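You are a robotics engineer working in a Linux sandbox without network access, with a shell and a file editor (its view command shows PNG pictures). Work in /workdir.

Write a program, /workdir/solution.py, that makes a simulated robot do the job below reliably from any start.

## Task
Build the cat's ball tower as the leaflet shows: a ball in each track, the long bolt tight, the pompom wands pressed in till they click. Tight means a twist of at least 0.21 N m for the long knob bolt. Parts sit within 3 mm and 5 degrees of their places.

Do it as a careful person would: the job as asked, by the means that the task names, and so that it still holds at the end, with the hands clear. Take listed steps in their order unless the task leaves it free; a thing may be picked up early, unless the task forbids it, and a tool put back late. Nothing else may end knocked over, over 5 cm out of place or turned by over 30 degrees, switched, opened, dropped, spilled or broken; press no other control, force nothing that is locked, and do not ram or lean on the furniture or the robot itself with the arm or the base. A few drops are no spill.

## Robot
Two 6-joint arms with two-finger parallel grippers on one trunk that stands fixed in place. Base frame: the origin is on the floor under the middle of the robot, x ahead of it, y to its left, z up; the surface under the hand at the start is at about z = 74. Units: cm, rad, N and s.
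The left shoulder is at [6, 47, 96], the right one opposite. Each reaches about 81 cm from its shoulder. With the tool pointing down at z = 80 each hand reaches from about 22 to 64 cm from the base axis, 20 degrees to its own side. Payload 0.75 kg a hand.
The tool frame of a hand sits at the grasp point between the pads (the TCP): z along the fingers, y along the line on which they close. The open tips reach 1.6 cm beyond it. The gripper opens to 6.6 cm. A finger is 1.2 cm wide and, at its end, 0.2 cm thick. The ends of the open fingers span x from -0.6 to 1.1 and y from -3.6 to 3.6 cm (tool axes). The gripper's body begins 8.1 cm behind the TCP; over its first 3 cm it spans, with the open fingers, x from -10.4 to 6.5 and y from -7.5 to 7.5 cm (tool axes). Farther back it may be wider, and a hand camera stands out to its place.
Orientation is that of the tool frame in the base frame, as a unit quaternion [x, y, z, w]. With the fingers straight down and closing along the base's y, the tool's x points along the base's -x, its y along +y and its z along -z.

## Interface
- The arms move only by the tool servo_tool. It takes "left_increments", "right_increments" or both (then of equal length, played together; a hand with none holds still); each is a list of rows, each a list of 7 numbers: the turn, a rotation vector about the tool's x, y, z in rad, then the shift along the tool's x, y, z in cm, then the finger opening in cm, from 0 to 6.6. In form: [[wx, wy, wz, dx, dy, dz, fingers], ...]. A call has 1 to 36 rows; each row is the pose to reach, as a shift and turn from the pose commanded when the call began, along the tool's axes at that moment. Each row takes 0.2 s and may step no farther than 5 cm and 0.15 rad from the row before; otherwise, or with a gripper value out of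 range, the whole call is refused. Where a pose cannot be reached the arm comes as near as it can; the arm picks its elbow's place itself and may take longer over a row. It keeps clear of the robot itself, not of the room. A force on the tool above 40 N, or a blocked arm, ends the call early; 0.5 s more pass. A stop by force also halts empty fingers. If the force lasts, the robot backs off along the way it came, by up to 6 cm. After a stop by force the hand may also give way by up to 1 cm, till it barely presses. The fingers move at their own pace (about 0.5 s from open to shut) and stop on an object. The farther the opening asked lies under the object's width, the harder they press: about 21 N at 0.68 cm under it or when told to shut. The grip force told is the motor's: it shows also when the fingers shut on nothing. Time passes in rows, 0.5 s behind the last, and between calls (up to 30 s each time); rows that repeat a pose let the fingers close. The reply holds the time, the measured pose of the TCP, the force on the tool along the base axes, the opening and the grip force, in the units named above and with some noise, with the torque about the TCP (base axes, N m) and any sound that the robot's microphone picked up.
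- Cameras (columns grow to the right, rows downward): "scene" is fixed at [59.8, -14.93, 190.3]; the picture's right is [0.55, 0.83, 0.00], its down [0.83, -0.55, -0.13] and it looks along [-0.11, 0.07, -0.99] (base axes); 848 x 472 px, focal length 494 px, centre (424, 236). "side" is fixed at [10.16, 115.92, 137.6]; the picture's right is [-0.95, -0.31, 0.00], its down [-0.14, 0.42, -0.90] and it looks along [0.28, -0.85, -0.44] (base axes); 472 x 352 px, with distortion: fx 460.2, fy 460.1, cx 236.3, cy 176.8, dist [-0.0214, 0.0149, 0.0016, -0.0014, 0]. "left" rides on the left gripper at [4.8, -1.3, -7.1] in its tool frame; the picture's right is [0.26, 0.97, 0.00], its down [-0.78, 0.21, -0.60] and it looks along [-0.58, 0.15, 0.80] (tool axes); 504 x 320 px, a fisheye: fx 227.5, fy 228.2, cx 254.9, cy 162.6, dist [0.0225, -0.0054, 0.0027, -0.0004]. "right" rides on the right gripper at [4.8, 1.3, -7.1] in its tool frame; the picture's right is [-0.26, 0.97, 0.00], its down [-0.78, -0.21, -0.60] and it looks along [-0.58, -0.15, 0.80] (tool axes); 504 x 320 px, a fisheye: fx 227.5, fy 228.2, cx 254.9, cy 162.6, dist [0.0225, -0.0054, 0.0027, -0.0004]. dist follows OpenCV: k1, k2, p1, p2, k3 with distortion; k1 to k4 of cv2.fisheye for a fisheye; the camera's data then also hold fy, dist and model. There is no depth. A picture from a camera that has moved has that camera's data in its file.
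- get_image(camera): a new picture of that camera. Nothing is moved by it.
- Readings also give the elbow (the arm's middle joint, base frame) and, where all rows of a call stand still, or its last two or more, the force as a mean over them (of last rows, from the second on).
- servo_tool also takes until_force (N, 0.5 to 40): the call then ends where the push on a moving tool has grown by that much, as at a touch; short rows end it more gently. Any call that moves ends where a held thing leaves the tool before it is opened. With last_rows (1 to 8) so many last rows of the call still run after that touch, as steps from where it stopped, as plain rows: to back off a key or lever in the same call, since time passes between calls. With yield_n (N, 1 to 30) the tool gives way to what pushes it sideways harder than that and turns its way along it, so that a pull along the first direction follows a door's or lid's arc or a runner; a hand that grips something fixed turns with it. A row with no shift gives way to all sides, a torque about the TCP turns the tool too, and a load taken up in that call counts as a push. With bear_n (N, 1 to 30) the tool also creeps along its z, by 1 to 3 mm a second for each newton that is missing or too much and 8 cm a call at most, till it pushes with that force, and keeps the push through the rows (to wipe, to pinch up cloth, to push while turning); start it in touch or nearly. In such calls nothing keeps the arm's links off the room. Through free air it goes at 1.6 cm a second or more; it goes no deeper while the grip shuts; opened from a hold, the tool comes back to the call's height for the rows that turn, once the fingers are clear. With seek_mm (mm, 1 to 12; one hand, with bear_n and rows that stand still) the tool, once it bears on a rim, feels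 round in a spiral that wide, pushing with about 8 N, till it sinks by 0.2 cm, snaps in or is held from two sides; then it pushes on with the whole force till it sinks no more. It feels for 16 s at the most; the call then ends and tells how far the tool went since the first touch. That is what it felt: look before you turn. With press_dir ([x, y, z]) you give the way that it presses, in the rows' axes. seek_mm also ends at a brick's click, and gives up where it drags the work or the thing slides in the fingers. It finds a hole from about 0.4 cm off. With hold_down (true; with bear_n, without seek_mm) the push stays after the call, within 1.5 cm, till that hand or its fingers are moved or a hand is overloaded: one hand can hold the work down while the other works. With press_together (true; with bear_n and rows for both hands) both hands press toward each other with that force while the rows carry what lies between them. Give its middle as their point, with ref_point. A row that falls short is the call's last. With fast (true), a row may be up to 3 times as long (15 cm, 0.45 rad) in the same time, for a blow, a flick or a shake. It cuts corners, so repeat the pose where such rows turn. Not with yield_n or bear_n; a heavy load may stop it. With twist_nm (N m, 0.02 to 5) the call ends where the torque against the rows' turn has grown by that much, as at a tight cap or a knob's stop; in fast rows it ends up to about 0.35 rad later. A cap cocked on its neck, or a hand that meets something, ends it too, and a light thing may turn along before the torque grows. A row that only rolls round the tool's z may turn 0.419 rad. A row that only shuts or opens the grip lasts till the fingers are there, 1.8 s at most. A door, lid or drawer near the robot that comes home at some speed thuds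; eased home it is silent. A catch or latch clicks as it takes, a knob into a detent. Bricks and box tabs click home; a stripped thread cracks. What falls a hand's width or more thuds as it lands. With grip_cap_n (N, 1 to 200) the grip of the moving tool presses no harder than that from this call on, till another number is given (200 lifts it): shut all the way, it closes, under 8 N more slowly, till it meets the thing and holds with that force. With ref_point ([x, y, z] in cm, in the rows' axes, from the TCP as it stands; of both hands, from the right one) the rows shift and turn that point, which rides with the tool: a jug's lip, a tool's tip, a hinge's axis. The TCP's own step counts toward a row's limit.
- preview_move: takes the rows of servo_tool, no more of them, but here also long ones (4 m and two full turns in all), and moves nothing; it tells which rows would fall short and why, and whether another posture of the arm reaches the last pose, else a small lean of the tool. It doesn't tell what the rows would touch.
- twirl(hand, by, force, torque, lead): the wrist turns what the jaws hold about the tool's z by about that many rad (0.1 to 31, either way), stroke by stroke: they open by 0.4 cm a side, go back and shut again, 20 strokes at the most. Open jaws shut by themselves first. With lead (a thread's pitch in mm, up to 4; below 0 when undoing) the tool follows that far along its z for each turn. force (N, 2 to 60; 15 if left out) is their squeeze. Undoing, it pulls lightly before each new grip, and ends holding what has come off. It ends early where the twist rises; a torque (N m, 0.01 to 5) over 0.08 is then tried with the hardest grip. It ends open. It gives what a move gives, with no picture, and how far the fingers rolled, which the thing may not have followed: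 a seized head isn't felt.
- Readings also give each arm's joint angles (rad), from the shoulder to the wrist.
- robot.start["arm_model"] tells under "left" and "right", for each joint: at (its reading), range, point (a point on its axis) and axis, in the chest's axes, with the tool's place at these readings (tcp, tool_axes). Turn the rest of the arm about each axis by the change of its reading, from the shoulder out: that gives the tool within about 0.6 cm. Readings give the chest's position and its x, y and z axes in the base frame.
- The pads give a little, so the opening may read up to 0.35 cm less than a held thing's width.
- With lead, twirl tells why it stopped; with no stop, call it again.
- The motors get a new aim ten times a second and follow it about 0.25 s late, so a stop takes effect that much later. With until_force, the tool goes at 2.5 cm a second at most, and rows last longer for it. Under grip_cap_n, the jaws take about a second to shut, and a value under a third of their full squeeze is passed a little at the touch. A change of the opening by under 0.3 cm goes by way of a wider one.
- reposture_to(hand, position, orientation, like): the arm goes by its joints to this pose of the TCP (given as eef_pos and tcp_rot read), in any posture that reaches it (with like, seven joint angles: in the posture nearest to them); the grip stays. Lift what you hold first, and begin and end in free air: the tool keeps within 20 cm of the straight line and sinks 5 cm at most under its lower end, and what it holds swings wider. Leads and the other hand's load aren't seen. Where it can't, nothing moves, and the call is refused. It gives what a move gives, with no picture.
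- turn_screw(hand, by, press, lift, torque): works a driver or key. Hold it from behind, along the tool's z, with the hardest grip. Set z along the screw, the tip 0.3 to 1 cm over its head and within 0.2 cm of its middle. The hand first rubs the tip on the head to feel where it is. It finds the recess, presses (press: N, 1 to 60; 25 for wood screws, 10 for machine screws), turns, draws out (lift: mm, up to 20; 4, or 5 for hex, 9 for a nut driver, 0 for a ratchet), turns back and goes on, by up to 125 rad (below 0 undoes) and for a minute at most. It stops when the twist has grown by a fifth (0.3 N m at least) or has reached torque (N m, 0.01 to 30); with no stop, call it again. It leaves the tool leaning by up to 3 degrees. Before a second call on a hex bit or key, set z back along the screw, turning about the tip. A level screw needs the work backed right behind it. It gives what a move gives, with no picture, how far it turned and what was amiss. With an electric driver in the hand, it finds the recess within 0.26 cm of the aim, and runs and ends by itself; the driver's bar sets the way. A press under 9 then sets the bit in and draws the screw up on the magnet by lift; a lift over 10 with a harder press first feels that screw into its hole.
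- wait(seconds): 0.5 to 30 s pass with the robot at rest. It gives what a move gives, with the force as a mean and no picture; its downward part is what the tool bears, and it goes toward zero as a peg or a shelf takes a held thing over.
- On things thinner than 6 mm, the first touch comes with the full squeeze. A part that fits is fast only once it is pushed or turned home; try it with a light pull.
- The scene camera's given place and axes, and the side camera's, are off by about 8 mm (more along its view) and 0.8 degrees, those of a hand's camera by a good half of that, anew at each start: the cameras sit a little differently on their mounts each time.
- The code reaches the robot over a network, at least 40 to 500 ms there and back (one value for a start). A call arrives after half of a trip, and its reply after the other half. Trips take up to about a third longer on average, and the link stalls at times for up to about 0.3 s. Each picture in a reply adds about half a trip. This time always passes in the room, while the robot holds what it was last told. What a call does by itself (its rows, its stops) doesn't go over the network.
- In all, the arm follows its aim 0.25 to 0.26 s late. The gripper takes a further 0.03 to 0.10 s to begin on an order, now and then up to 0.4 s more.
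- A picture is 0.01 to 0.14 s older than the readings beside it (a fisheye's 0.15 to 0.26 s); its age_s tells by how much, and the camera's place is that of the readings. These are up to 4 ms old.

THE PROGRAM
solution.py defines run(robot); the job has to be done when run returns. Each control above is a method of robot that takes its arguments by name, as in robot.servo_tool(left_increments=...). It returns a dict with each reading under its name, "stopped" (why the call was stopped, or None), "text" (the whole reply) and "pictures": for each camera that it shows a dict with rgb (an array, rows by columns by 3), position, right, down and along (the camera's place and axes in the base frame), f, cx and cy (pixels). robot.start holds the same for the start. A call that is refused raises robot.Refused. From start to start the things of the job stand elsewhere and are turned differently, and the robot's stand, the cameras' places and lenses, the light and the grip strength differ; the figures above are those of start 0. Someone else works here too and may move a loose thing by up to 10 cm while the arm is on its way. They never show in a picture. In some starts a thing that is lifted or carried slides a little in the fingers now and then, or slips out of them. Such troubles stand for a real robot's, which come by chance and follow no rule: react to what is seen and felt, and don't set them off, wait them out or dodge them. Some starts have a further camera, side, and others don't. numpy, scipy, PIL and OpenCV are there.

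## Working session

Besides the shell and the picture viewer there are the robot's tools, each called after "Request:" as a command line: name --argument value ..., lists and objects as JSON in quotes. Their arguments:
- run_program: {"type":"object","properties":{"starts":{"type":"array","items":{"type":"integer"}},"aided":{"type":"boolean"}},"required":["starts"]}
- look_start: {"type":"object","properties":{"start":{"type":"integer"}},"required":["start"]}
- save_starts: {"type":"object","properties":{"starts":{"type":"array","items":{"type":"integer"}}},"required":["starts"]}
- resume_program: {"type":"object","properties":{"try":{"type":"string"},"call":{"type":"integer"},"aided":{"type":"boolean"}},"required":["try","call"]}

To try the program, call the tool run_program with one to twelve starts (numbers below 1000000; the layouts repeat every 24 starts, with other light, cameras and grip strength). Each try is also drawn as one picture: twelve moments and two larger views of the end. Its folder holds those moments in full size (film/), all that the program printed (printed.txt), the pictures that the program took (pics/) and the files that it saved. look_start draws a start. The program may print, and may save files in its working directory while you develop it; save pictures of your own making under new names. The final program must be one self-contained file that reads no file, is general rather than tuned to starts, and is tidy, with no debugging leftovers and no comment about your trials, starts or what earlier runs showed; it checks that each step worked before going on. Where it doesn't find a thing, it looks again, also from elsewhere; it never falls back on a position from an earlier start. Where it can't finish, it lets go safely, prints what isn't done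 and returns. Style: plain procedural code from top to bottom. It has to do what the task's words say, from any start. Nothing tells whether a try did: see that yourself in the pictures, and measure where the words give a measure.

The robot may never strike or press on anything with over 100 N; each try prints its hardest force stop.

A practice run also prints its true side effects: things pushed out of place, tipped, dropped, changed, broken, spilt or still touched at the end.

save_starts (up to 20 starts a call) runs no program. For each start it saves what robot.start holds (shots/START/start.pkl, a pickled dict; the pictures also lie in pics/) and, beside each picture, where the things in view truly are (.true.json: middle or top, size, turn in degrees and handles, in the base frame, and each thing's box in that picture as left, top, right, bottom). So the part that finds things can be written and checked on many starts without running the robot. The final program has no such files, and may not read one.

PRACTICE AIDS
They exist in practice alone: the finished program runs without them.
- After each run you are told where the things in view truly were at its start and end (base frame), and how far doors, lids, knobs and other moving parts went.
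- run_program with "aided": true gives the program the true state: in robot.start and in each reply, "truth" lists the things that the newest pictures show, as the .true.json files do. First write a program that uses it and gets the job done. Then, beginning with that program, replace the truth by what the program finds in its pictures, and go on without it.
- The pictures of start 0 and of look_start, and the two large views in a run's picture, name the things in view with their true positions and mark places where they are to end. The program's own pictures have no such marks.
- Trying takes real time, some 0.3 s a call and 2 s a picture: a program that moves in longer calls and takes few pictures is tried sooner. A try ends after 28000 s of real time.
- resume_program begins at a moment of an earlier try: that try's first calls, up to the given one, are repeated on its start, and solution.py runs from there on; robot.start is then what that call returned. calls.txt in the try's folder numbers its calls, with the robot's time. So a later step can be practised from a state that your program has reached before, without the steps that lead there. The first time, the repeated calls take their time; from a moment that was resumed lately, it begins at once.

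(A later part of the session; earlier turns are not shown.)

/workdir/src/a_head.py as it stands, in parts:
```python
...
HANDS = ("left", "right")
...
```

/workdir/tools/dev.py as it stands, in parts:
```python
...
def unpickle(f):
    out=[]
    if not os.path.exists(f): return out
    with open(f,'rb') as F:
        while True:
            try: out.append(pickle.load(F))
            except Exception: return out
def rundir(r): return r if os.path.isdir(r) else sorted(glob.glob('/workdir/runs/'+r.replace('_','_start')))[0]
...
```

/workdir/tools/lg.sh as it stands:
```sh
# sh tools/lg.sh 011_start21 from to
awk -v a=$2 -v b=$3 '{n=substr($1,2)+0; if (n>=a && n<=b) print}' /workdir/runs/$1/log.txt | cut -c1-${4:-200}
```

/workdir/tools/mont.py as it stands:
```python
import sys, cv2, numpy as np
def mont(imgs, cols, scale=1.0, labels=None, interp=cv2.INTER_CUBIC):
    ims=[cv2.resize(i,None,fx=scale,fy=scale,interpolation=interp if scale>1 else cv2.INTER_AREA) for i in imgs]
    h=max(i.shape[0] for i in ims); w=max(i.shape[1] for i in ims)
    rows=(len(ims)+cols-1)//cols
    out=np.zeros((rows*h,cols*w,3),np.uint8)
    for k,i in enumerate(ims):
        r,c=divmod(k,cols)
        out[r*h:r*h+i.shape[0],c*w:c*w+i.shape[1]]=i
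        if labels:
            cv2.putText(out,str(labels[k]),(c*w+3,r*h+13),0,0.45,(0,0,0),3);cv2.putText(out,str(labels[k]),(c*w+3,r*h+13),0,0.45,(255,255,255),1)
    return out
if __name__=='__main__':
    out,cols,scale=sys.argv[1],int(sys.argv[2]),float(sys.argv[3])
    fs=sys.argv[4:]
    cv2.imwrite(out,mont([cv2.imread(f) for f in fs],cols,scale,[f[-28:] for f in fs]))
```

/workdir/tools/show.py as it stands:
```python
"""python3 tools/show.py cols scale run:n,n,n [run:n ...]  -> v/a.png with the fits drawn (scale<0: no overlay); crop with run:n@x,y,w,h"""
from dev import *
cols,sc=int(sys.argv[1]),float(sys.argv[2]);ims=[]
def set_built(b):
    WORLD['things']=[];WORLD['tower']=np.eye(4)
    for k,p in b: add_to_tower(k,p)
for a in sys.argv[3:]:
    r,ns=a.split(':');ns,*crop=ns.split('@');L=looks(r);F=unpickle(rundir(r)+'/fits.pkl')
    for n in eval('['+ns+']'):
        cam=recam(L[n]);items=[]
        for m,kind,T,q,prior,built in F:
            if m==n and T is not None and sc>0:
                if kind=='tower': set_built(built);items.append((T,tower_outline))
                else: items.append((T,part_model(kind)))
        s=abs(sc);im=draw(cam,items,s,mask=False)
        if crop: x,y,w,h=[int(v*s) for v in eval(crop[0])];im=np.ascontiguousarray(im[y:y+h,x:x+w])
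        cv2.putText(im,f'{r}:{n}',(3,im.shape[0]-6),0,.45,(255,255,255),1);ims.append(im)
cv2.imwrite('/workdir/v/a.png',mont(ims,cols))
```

View /workdir/v/a.png

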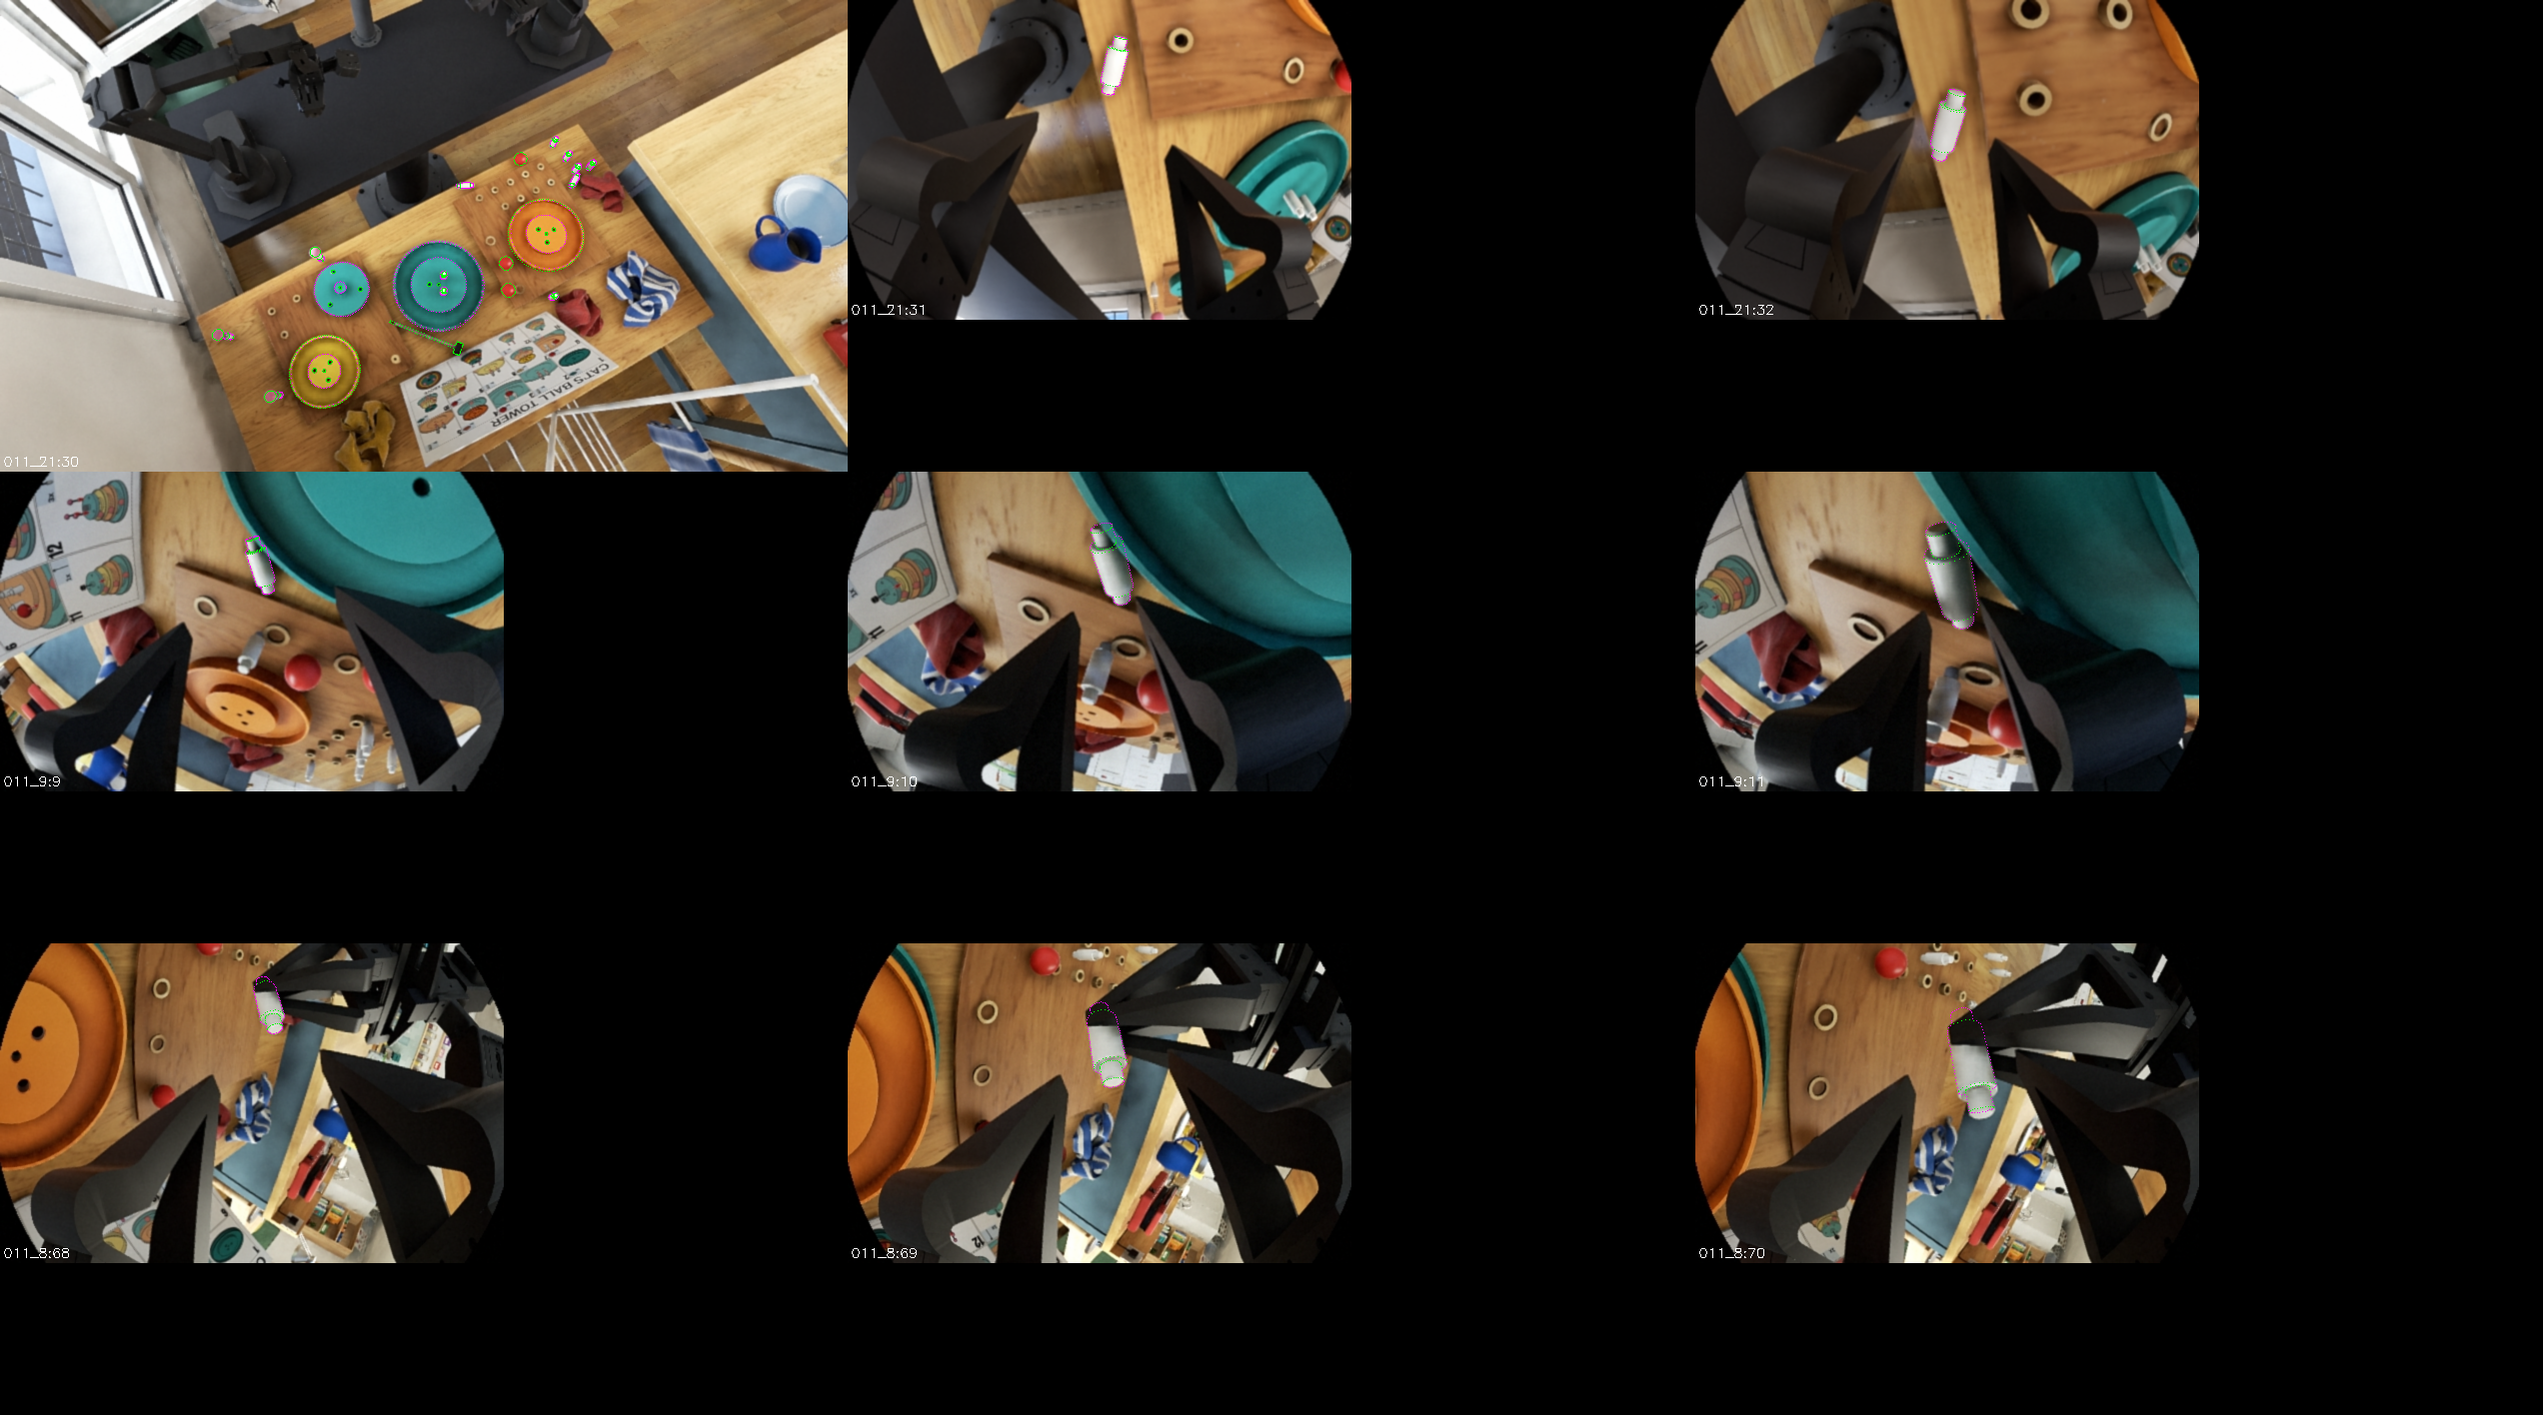

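```bash
cd /workdir && cat > tools/mv.py <<'E'
"""python3 tools/mv.py 011_8 from to [hand]"""
from dev import *
for c,name,k,cmd,r in unpickle(rundir(sys.argv[1])+'/moves.pkl'):
    if int(sys.argv[2])<=c<=int(sys.argv[3]):
        for h in HANDS:
            if h+'_increments' in k or h in sys.argv[4:]:
                print(c,h[0],len(k.get(h+'_increments',[])),np.array(r[h+'_eef_pos']),'q',np.array(r[h+'_joint angles'])[[0,1,3,4,5,6]],'F',r[h+'_contact_force'],'gap',r[h+'_finger_gap'],{a:b for a,b in r.items() if b and a in('stopped','heard','out of reach')})
E
python3 tools/mv.py 011_8 215 229 left; sh tools/lg.sh 011_start8 476 495; sh tools/lg.sh 011_start8 535 553; sh tools/lg.sh 011_start9 194 202
```

```text
215 l 0 [47.57  4.27 92.42] q [ 0.81  0.5   1.45 -0.06  0.55  0.09] F [6.6, -6.5, -2.2] gap 1.42 {}
215 r 21 [50.8  -3.31 97.23] q [ 0.54  0.79  0.88  0.87  1.23 -0.18] F [3.5, 1.3, 4.1] gap 4.4 {}
217 l 0 [47.59  4.28 92.51] q [ 0.81  0.5   1.45 -0.06  0.55  0.09] F [6.5, -6.9, -2.2] gap 1.42 {}
217 r 8 [49.71  1.28 94.82] q [ 0.61  1.02  0.51  0.84  1.35 -0.07] F [-18.1, -12.5, -2.0] gap 4.4 {}
219 l 0 [47.42  4.3  92.43] q [ 0.81  0.5   1.45 -0.06  0.55  0.09] F [2.0, -3.5, -3.6] gap 1.42 {}
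219 r 7 [48.76  2.29 93.77] q [ 0.62  1.16  0.27  0.86  1.46 -0.02] F [-4.4, -5.6, 3.2] gap 4.4 {}
220 l 0 [47.32  4.44 92.22] q [ 0.81  0.5   1.45 -0.06  0.55  0.08] F [-1.8, -0.3, -5.3] gap 1.42 {}
220 r 3 [48.88  1.97 92.25] q [ 0.62  1.17  0.3   0.85  1.46 -0.04] F [8.8, 2.7, 2.1] gap 4.42 {}
221 l 0 [47.65  4.72 92.28] q [ 0.8   0.5   1.45 -0.06  0.55  0.09] F [-0.5, 2.7, -5.6] gap 1.42 {}
221 r 1 [49.33  2.64 93.73] q [ 0.63  1.18  0.25  0.84  1.44 -0.03] F [-2.3, -8.6, 5.0] gap 4.38 {}
222 l 0 [47.85  4.95 92.26] q [ 0.8   0.5   1.45 -0.06  0.55  0.09] F [-0.8, 3.0, -6.0] gap 1.42 {}
222 r 1 [49.64  3.13 93.48] q [ 0.63  1.19  0.24  0.86  1.41 -0.04] F [-1.3, -7.6, 6.6] gap 4.38 {}
224 l 0 [45.53  2.66 92.56] q [ 0.85  0.5   1.45 -0.05  0.55  0.08] F [-10.5, -8.9, -5.0] gap 1.44 {}
224 r 8 [47.16  1.62 92.86] q [ 0.62  1.2   0.25  0.89  1.55 -0.07] F [12.7, 7.8, 3.5] gap 4.42 {}
225 l 0 [45.33  2.4  92.85] q [ 0.86  0.49  1.45 -0.04  0.55  0.08] F [-12.7, -9.0, -2.2] gap 1.44 {}
225 r 4 [47.1   1.32 93.73] q [ 0.62  1.16  0.28  0.87  1.56 -0.08] F [19.8, 10.9, -3.6] gap 4.34 {}
226 l 0 [45.7   2.75 92.83] q [ 0.85  0.49  1.45 -0.05  0.55  0.08] F [-10.0, -3.7, -2.2] gap 1.42 {}
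226 r 1 [47.51  1.63 93.89] q [ 0.63  1.15  0.28  0.84  1.53 -0.11] F [6.7, -4.4, -0.2] gap 4.32 {}
227 l 0 [46.15  3.32 92.77] q [ 0.84  0.49  1.45 -0.05  0.55  0.08] F [-9.4, 0.7, -2.1] gap 1.42 {}
227 r 1 [48.04  2.26 94.24] q [ 0.63  1.15  0.27  0.84  1.49 -0.14] F [3.7, -11.4, 0.2] gap 4.26 {}
228 l 0 [46.27  3.77 92.48] q [ 0.83  0.49  1.46 -0.05  0.56  0.08] F [-10.4, 2.6, -4.9] gap 1.42 {}
228 r 1 [48.06  2.93 93.16] q [ 0.63  1.15  0.33  0.88  1.44 -0.16] F [18.8, 0.5, 5.6] gap 4.35 {}
229 l 0 [46.5   3.97 92.45] q [ 0.83  0.49  1.46 -0.05  0.56  0.08] F [-12.7, 4.8, -8.6] gap 1.42 {}
229 r 1 [48.27  3.56 93.57] q [ 0.64  1.16  0.31  0.89  1.41 -0.16] F [18.7, -0.2, 7.0] gap 4.37 {}
[477 792s] look 140 left
[477 792s]   fit post q 0.79 [43.39 38.35 75.7 ] axis [0.28 0.96 0.03] [-0.21 -0.36  0.58  2.13 -0.57 -5.04]
[477 792s]   fit post q 0.79 [43.39 38.35 75.7 ] axis [0.28 0.96 0.03] [ 0.54  1.64  0.58  2.13 -0.57 -5.04]
[478 794s] trim [-0.01 -0.06 -0.09  0.72 -0.09 -0.34]
[479 794s] look 141 left
[479 794s]   fit post q 0.91 [43.69 37.7  74.95] axis [0.28 0.96 0.04] [ 0.3  -0.65 -0.75  0.2  -0.06 -0.37]
[480 797s] trim [ 0.05  0.02 -0.15  0.14  0.03 -0.16]
[481 797s] look 142 left
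[481 797s]   fit post q 0.86 [44.12 37.18 74.95] axis [0.29 0.96 0.05] [ 0.43 -0.52  0.    0.56 -0.17 -0.3 ]
[483 800s] trim [ 0.29 -0.44 -0.17 -0.86 -0.85  0.29]
[484 802s]   !! servo_tool {'stopped': 'stopped in row 1 (left hand): the force on the tool passed its limit at 41 N (the readings are from after the stop); the commanded pose is now the measured one'
[484 802s] TROUBLE the arm was stopped on its way
[487 807s] route left 0 -0.4
[489 810s] look 143 scene
[489 810s]   fit tower q 0.69 [51.1  -8.22 76.82] axis [-0.01  0.01  1.  ] 
[489 810s] survey {'base': [], 'wide': [], 'narrow': [], 'roof': [90], 'ball': [], 'wand': [89, 88, 87], 'bolt': [78], 'post': [93, 93, 91]} 0
[489 810s] pick post left [34.09 41.82 76.75] 6.43 lean 12.0 z 1.1 
[489 810s] route left 0 -4.77
[491 818s] look 144 left
[491 818s]   fit post q 0.86 [32.7  42.85 76.38] axis [ 0.12 -0.09  0.99] [-0.14 -0.22 -0.37  4.79  7.16  0.12]
[491 818s]   fit post q 0.86 [32.7  42.85 76.38] axis [ 0.12 -0.09  0.99] [-1.39  1.03 -0.37  4.79  7.16  0.12]
[491 818s] route left 0 -4.59
[493 821s] look 145 left
[493 821s]   fit post q 0.88 [32.03 41.98 75.84] axis [ 0.13 -0.06  0.99] [ 0.08 -0.62 -0.54 -1.58  0.24  0.88]
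[493 821s]   fit post q 0.88 [32.03 41.98 75.84] axis [ 0.13 -0.06  0.99] [-0.67 -0.87 -0.54 -1.58  0.24  0.88]
[494 824s] trim [-0.2  -0.   -0.03  0.45  0.06 -0.24]
[495 824s] look 146 left
[495 824s]   fit post q 0.36 [33.   41.5  75.49] axis [ 0.13 -0.06  0.99] [ 0.97 -0.48 -0.36  0.12 -0.08 -0.33]
[495 824s] TROUBLE the post has gone from under the hand
[535 891s] look 157 left
[535 891s]   fit tower q 0.91 [50.7  -7.82 76.14] axis [-0.02 -0.01  1.  ] [-0.45  0.78 -0.5   0.73 -1.06 -0.2 ]
[535 891s]   tilt left [6.46 8.18 0.34]
[535 891s]   fit post q 0.87 [ 2.4   0.04 11.54] axis [-0.01  0.01  1.  ] [-0.    0.04  0.04 -0.34 -0.47  0.02]
[535 891s]   fit post q 0.86 [ 2.3   0.13 11.68] axis [-0.02  0.02  1.  ] [-0.1   0.13 -0.72 -1.18 -1.29  0.12]
[535 891s] seat post [-0.    0.04  0.04] 0.02 0.23 0.87
[535 891s] STATE 11
[535 891s] route left 0 -0.4
[537 896s] look 158 scene
[537 896s]   fit tower q 0.59 [51.38 -7.93 76.72] axis [-0.01  0.02  1.  ] 
[537 896s] survey {'base': [], 'wide': [], 'narrow': [], 'roof': [90], 'ball': [], 'wand': [90, 88, 87], 'bolt': [78], 'post': [93, 91]} 0
[537 896s] pick post left [34.23 42.38 76.75] 8.71 lean 31.0 z 0.8 
[537 896s] route left 0 -4.58
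[539 905s] look 159 left
[539 905s]   fit post q 0.81 [34.2  44.04 77.09] axis [ 0.12 -0.05  0.99] [ 0.22 -0.59  0.33  2.77  6.91  0.21]
[539 905s]   fit post q 0.81 [34.2  44.04 77.09] axis [ 0.12 -0.05  0.99] [-0.03  1.66  0.33  2.77  6.91  0.21]
[539 905s] route left 0 -1.39
[541 914s] look 160 left
[541 914s]   fit post q 0.92 [31.5  43.07 76.04] axis [ 0.15 -0.08  0.98] [-0.2  -0.72 -1.04  1.47  2.04 -0.34]
[541 914s]   fit post q 0.92 [31.5  43.07 76.04] axis [ 0.15 -0.08  0.98] [-2.7  -0.97 -1.04  1.47  2.04 -0.34]
[542 916s] trim [-0.32  0.08 -0.07  0.75  0.71  0.  ]
[543 916s] look 161 left
[543 916s]   fit post q 0.32 [31.16 42.7  76.45] axis [ 0.14 -0.08  0.99] [-0.34 -0.37  0.41 -0.02 -0.57 -0.72]
[543 916s] TROUBLE the post has gone from under the hand
[546 922s] route left 0 -2.6
[548 927s] look 162 scene
[548 927s]   fit tower q 0.59 [50.03 -7.55 76.73] axis [-0.01  0.01  1.  ] 
[548 927s] survey {'base': [], 'wide': [], 'narrow': [], 'roof': [90], 'ball': [], 'wand': [89, 88, 87], 'bolt': [78], 'post': [91, 93]} 0
[548 927s] pick post left [41.91 38.45 75.12] 12.79 lean 90.0 z 1.05 lying
[548 927s] route left 0 -5.31
[550 934s] look 163 left
[550 934s]   fit post q 0.85 [42.   38.98 74.66] axis [-0.27 -0.96 -0.07] [ 0.09 -0.23 -0.46  3.96 -1.05 -4.96]
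[550 934s]   fit post q 0.85 [42.   38.98 74.66] axis [-0.27 -0.96 -0.07] [ 0.09  0.52 -0.46  3.96 -1.05 -4.96]
[550 934s] route left 0 -4.72
[552 941s] look 164 left
[552 941s]   fit post q 0.83 [41.11 38.89 73.92] axis [-0.28 -0.96 -0.08] [-0.14 -0.08 -0.74  0.8  -0.23 -0.39]
[552 941s]   fit post q 0.83 [41.11 38.89 73.92] axis [-0.28 -0.96 -0.08] [-0.89 -0.08 -0.74  0.8  -0.23 -0.39]
[553 944s]   !! servo_tool {'stopped': 'stopped in row 8 (left hand): the force on the tool passed its limit at 40 N (the readings are from after the stop); the commanded pose is now the measured one'
[553 944s] TROUBLE the arm was stopped on its way
[553 944s] Traceback (most recent call last):
[553 944s] STATE end
[195 364s] route right 0 -1.56
[197 368s] look 59 scene
[197 368s] balls [(np.float64(0.91), np.float64(9.28)), (np.float64(0.34), np.float64(3.06)), (np.float64(0.34), np.float64(3.18)), (np.float64(0.32), np.float64(3.02)), (np.float64(0.24), np.float64(
[197 368s] STATE 4
[198 368s] look 60 scene
[198 368s]   fit tower q 0.82 [ 52.1  -21.1   76.98] axis [0.   0.01 1.  ] 
[198 368s] survey {'base': [], 'wide': [65], 'narrow': [85], 'roof': [90], 'ball': [90, 75], 'wand': [87, 84, 81], 'bolt': [86], 'post': [93, 93, 92, 90, 88, 87]} 0
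[198 368s] pick wide left [56.58 13.03 76.43] 5.12 lean 0.0 z -0.85 
[198 368s] route left 0 -4.7
[200 376s] look 61 left
[200 376s]   fit wide q 0.97 [57.55 13.44 76.84] axis [-0.03 -0.01  1.  ] [ 0.98  0.41  0.4   1.12 -1.78  4.18]
[201 379s] trim [-0.    0.16 -0.17  0.35 -0.13  0.31]
[202 379s] look 62 left
[202 379s]   fit wide q 0.16 [57.21 13.73 76.58] axis [-0.03 -0.    1.  ] [-0.35  0.3  -0.26 -0.65 -0.41 -0.26]
[202 379s] TROUBLE the wide has gone from under the hand
```

```bash
cd /workdir && sh tools/lg.sh 011_start0 28 60 170 | grep -v "trim\|tilt\|look"; grep -n "look" runs/011_start0/log.txt | sed -n 8,24p | paste -sd' '; python3 tools/show.py 3 1 011_9:61,62 011_0:14,15,16,17,18,19,21
```

```text
[28 59s] route right 100 -0.97
[29 64s] view [-12.5  -20.14  18.96]
[30 64s]   fit tower q 0.74 [52.91 -5.69 76.34] axis [-0.01 -0.02  1.  ] [ 1.14  0.78 -0.46  1.29 -0.37  0.98]
[32 66s]   fit tower q 0.65 [52.93 -5.97 75.89] axis [ 0. -0.  1.] [0.1  0.02 0.   0.   0.   0.  ]
[32 66s]   fit wide q 0.83 [-0.23  0.39  6.31] axis [0.01 0.03 1.  ] [-0.49  0.23  0.1  -2.35  0.92 -0.33]
[35 69s]   fit tower q 0.68 [52.9  -5.97 75.89] axis [-0. -0.  1.] [ 0.07  0.02  0.    0.   -0.    0.  ]
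[35 69s]   fit wide q 0.89 [ 0.06 -0.07  3.65] axis [0. 0. 1.] [-0.02 -0.03  0.01  0.11  0.22  0.4 ]
[51 82s] lower 0.9/12.5 2.0/7.2 1.0/8.4 2.2/8.8 1.3/6.4 0.6/6.7 0.8/7.0 1.0/5.6 0.9/5.2 0.4/4.9 0.7/3.6 1.4/1.2 2.1/1.9 0.5/1.4 0.1/0.4 0.2/0.5 0.3/0.2
[52 82s]   fit tower q 0.68 [52.99 -6.   75.89] axis [0. 0. 1.] [ 0.16 -0.01  0.   -0.    0.   -0.  ]
[52 82s]   fit wide q 0.86 [-0.14 -0.06  2.64] axis [-0.01 -0.    1.  ] [-0.19 -0.03  0.22 -0.4  -1.16 -0.53]
[52 82s] threaded wide 0
[55 85s]   fit tower q 0.72 [53.06 -6.02 75.89] axis [0. 0. 1.] [ 0.07 -0.02  0.   -0.    0.   -0.  ]
[55 85s]   fit wide q 0.88 [ 0.14 -0.15  2.55] axis [-0.01  0.03  1.  ] [ 0.01  0.03 -0.17 -1.05  1.05  0.43]
[58 88s]   fit tower q 0.63 [53.01 -6.   75.89] axis [-0.  0.  1.] [ 0.03  0.    0.   -0.   -0.   -0.  ]
[58 88s]   fit wide q 0.83 [ 0.27 -0.1   2.22] axis [0.01 0.04 1.  ] [ 0.27 -0.1   0.22 -2.13  0.69 -1.23]
[58 88s]   fit wide q 0.85 [ 0.23 -0.16  2.3 ] axis [0.02 0.04 1.  ] [ 0.23 -0.16 -0.6  -2.19  0.84 -1.05]
[58 88s] seat wide [ 0.23 -0.16  0.3 ] 0.41 2.36 0.85
[58 88s] TROUBLE the wide does not sit in its place
[59 89s] route left 0 -2.83
[60 93s] route right 0 -4.67
29:[17 39s] look 8 scene 34:[19 46s] look 9 left 37:[21 49s] look 10 left 40:[23 51s] look 11 left 44:[27 55s] look 12 left 51:[30 64s] look 13 right 54:[32 66s] look 14 right 60:[35 69s] look 15 right 65:[52 82s] look 16 right 71:[55 85s] look 17 right 75:[58 88s] look 18 right 83:[62 96s] look 19 scene 87:[64 103s] look 20 right 95:[66 107s] look 21 right 99:[69 111s] look 22 scene 104:[71 119s] look 23 right 108:[74 124s] look 24 scene
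```

View /workdir/v/a.png

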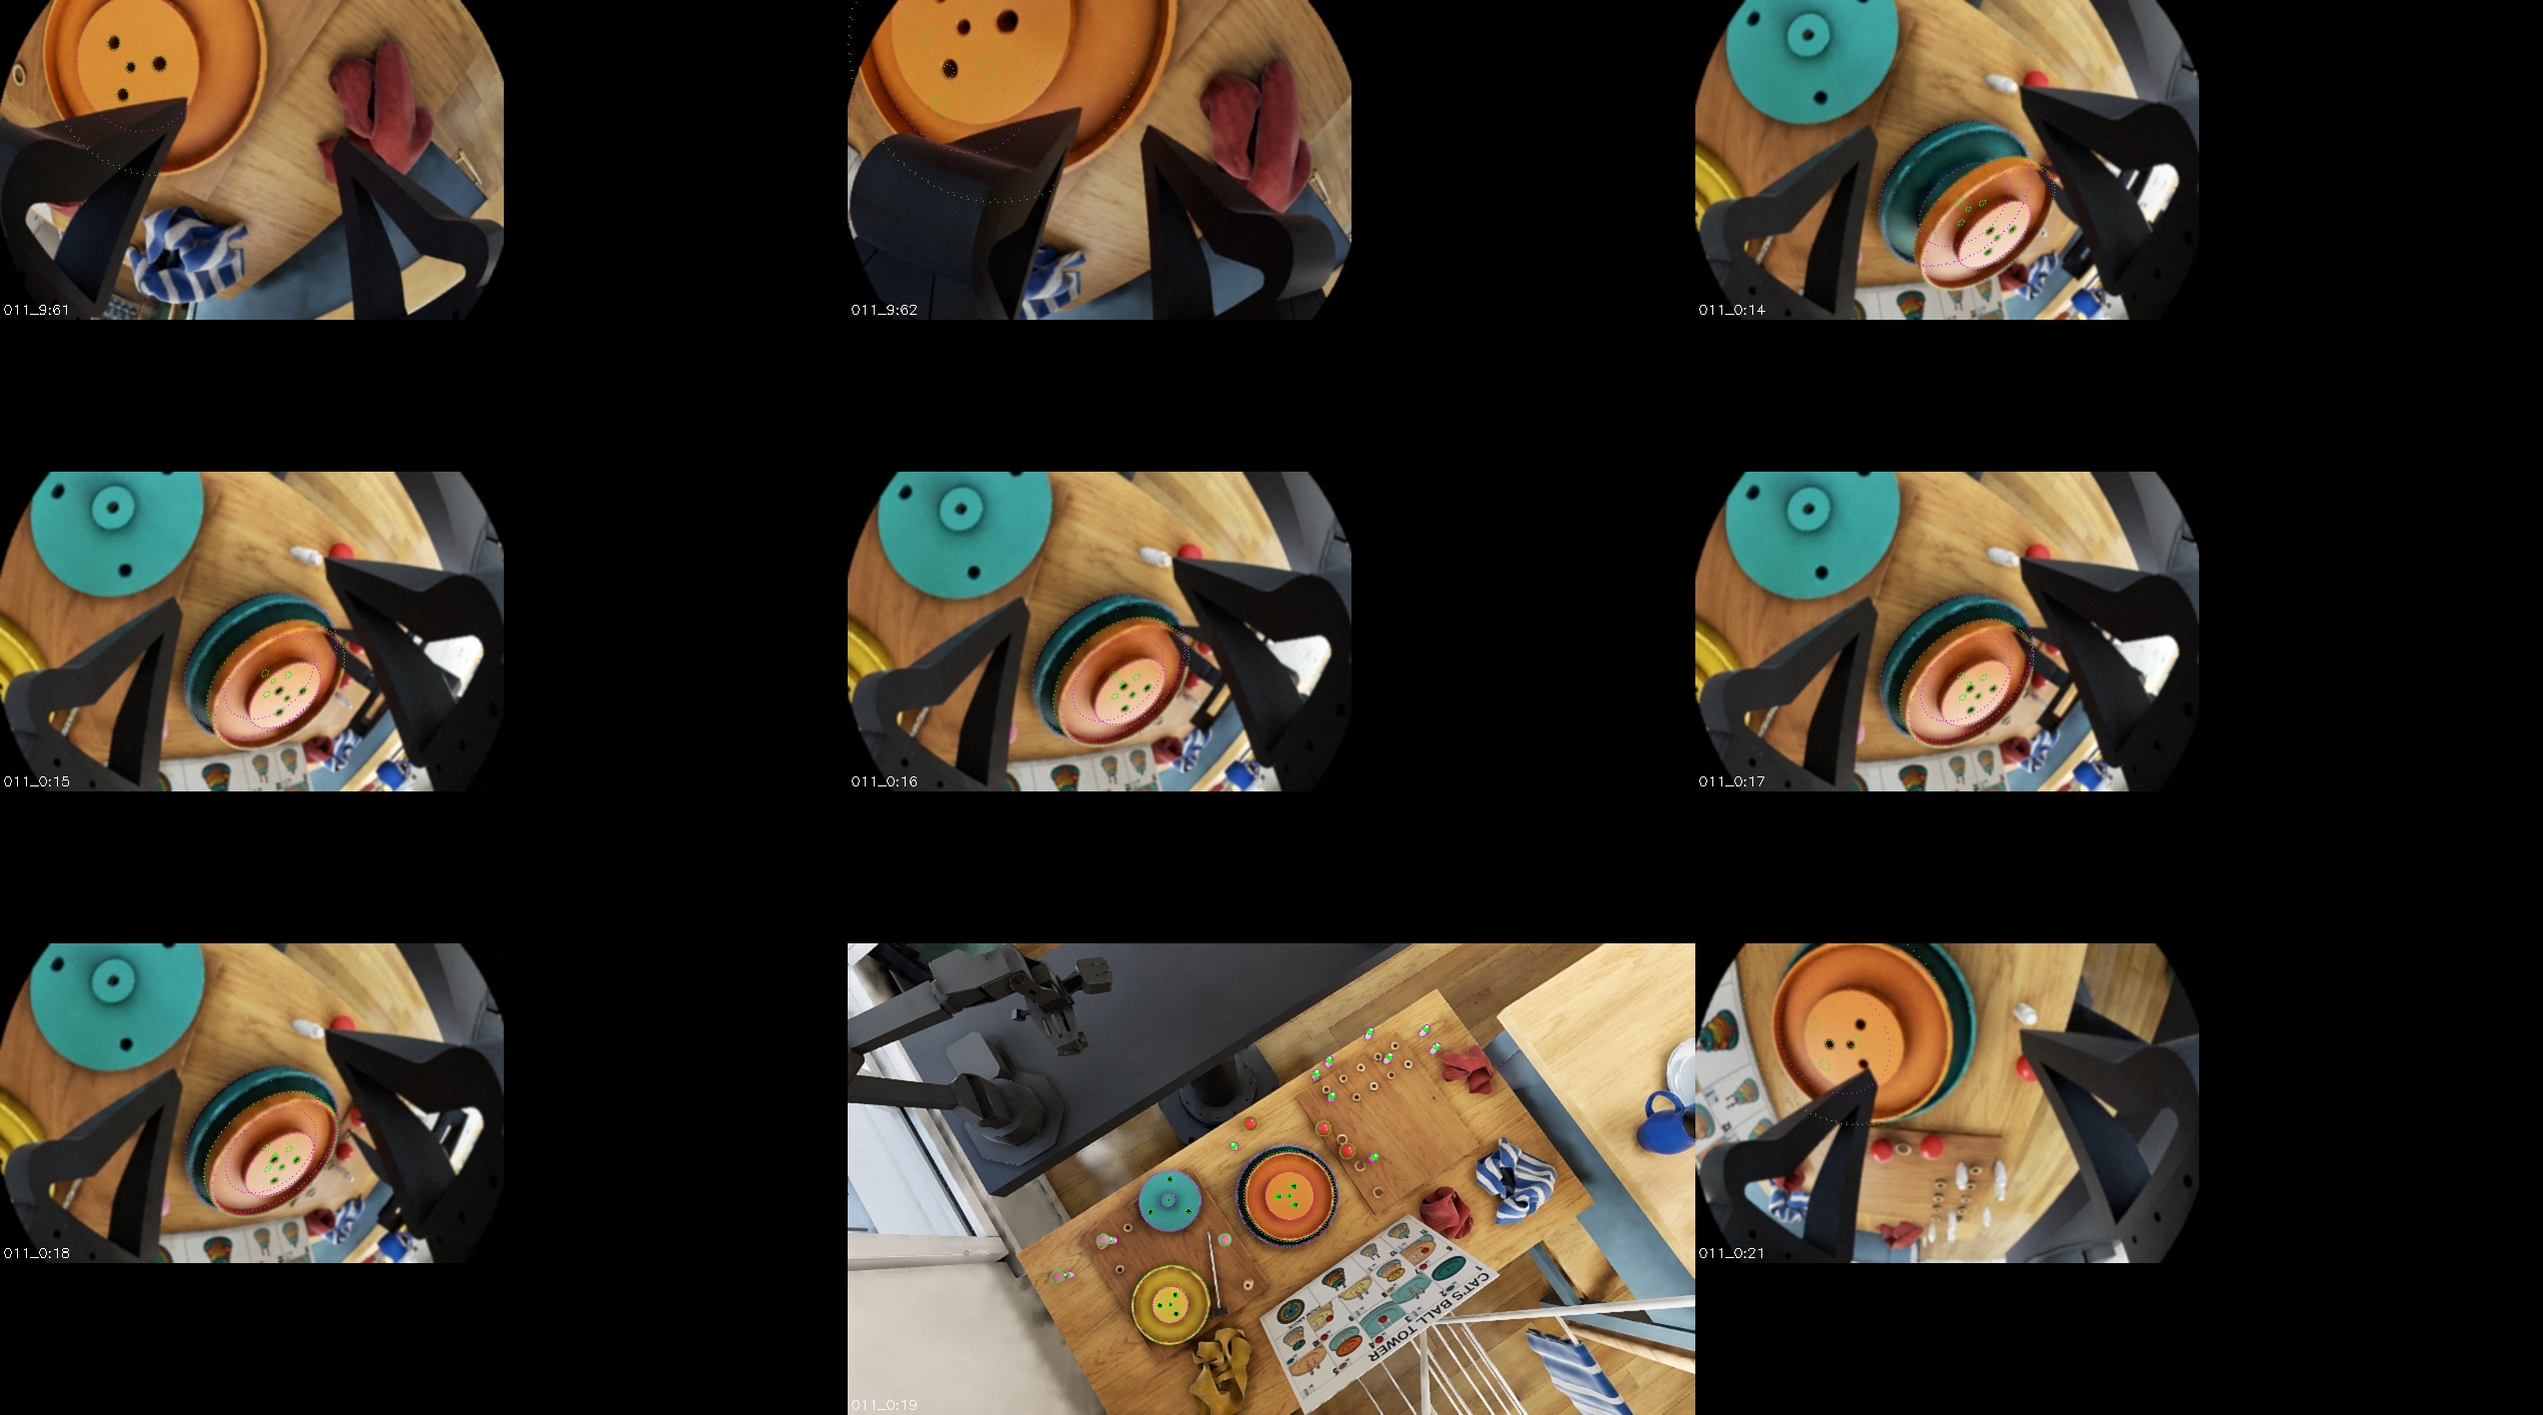

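```bash
cd /workdir && grep -h '!!' runs/0{09,11}_*/log.txt | sed 's/^\[[^]]*\]//; s/[0-9.]\+/N/g' | cut -c1-330 | sort | uniq -c | sort -rn | head -20; grep -c "out of reach" runs/011_*/log.txt | paste -sd' '; python3 - <<'E'
import re
s=open('/workdir/tools/show.py').read()
s=s.replace("        cv2.putText(im,f'{r}","        if not crop and L[n]['hand'] not in HANDS and any(L[k]['hand'] in HANDS for k in eval('['+ns+']')): im=cv2.resize(im,(int(504*s),int(320*s)),interpolation=cv2.INTER_AREA)\n        cv2.putText(im,f'{r}")
open('/workdir/tools/show.py','w').write(s)
E
grep -h "meeting" runs/011_*/log.txt | awk '{print $4}' | paste -sd' '; grep -h "route" runs/011_*/log.txt | awk '$6>0{print $4,$5,$6}' | paste -sd';'
```

```text
     10    !! servo_tool {'heard': 'snap'}
      8    !! servo_tool {'left hand out of reach, approached as far as the arm can': 'row N (row N: joint N at its end (N is at the shoulder); short by N cm and N rad)'}
      3    !! servo_tool {'stopped': 'stopped in row N (left hand): the force on the tool passed its limit at N N (the readings are from after the stop); the commanded pose is now the measured one'}
      3    !! servo_tool {'heard': 'pop'}
      2    !! servo_tool {'the right tool went since the first touch': [-N, -N, -N]}
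      2    !! servo_tool {'the right forearm leant on something, up to N N': ''}
      2    !! servo_tool {'stopped': 'stopped in row N (right hand): the held thing left the tool; the commanded pose is now the measured one'}
      2    !! servo_tool {'stopped': 'stopped in row N (right hand): the force on the tool passed its limit at N N (the readings are from after the stop); the commanded pose is now the measured one'}
      2    !! servo_tool {'left hand out of reach, approached as far as the arm can': "row N (row N: the arm would meet the robot's body; short by N cm and N rad)"}
      1    !! servo_tool {'stopped': 'stopped in row N (right hand): the arm was blocked (forearm on something outside); the commanded pose is now the measured one', 'the right forearm leant on something, up to N N': ''}
      1    !! servo_tool {'left hand out of reach, approached as far as the arm can': 'row N (row N: the arm would meet the other arm; short by N cm and N rad)'}
runs/011_start0/log.txt:0 runs/011_start1/log.txt:0 runs/011_start11/log.txt:0 runs/011_start13/log.txt:0 runs/011_start16/log.txt:0 runs/011_start2/log.txt:11 runs/011_start21/log.txt:0 runs/011_start3/log.txt:0 runs/011_start4/log.txt:0 runs/011_start5/log.txt:0 runs/011_start8/log.txt:0 runs/011_start9/log.txt:0
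0.97 3.09 2.31 6.1 1.2 5.7 5.13 4.72 1.35 5.96 5.56 1.92 1.5 1.29 6.34 6.08 5.3 9.49 5.92 1.11
right 119 0.32;right 119 0.27;left 119 1.0;right 119 0.35;left 119 1.24;left 119 3.62;left 119 9.69;right 119 0.61;left 119 0.05;right 119 1.87
```

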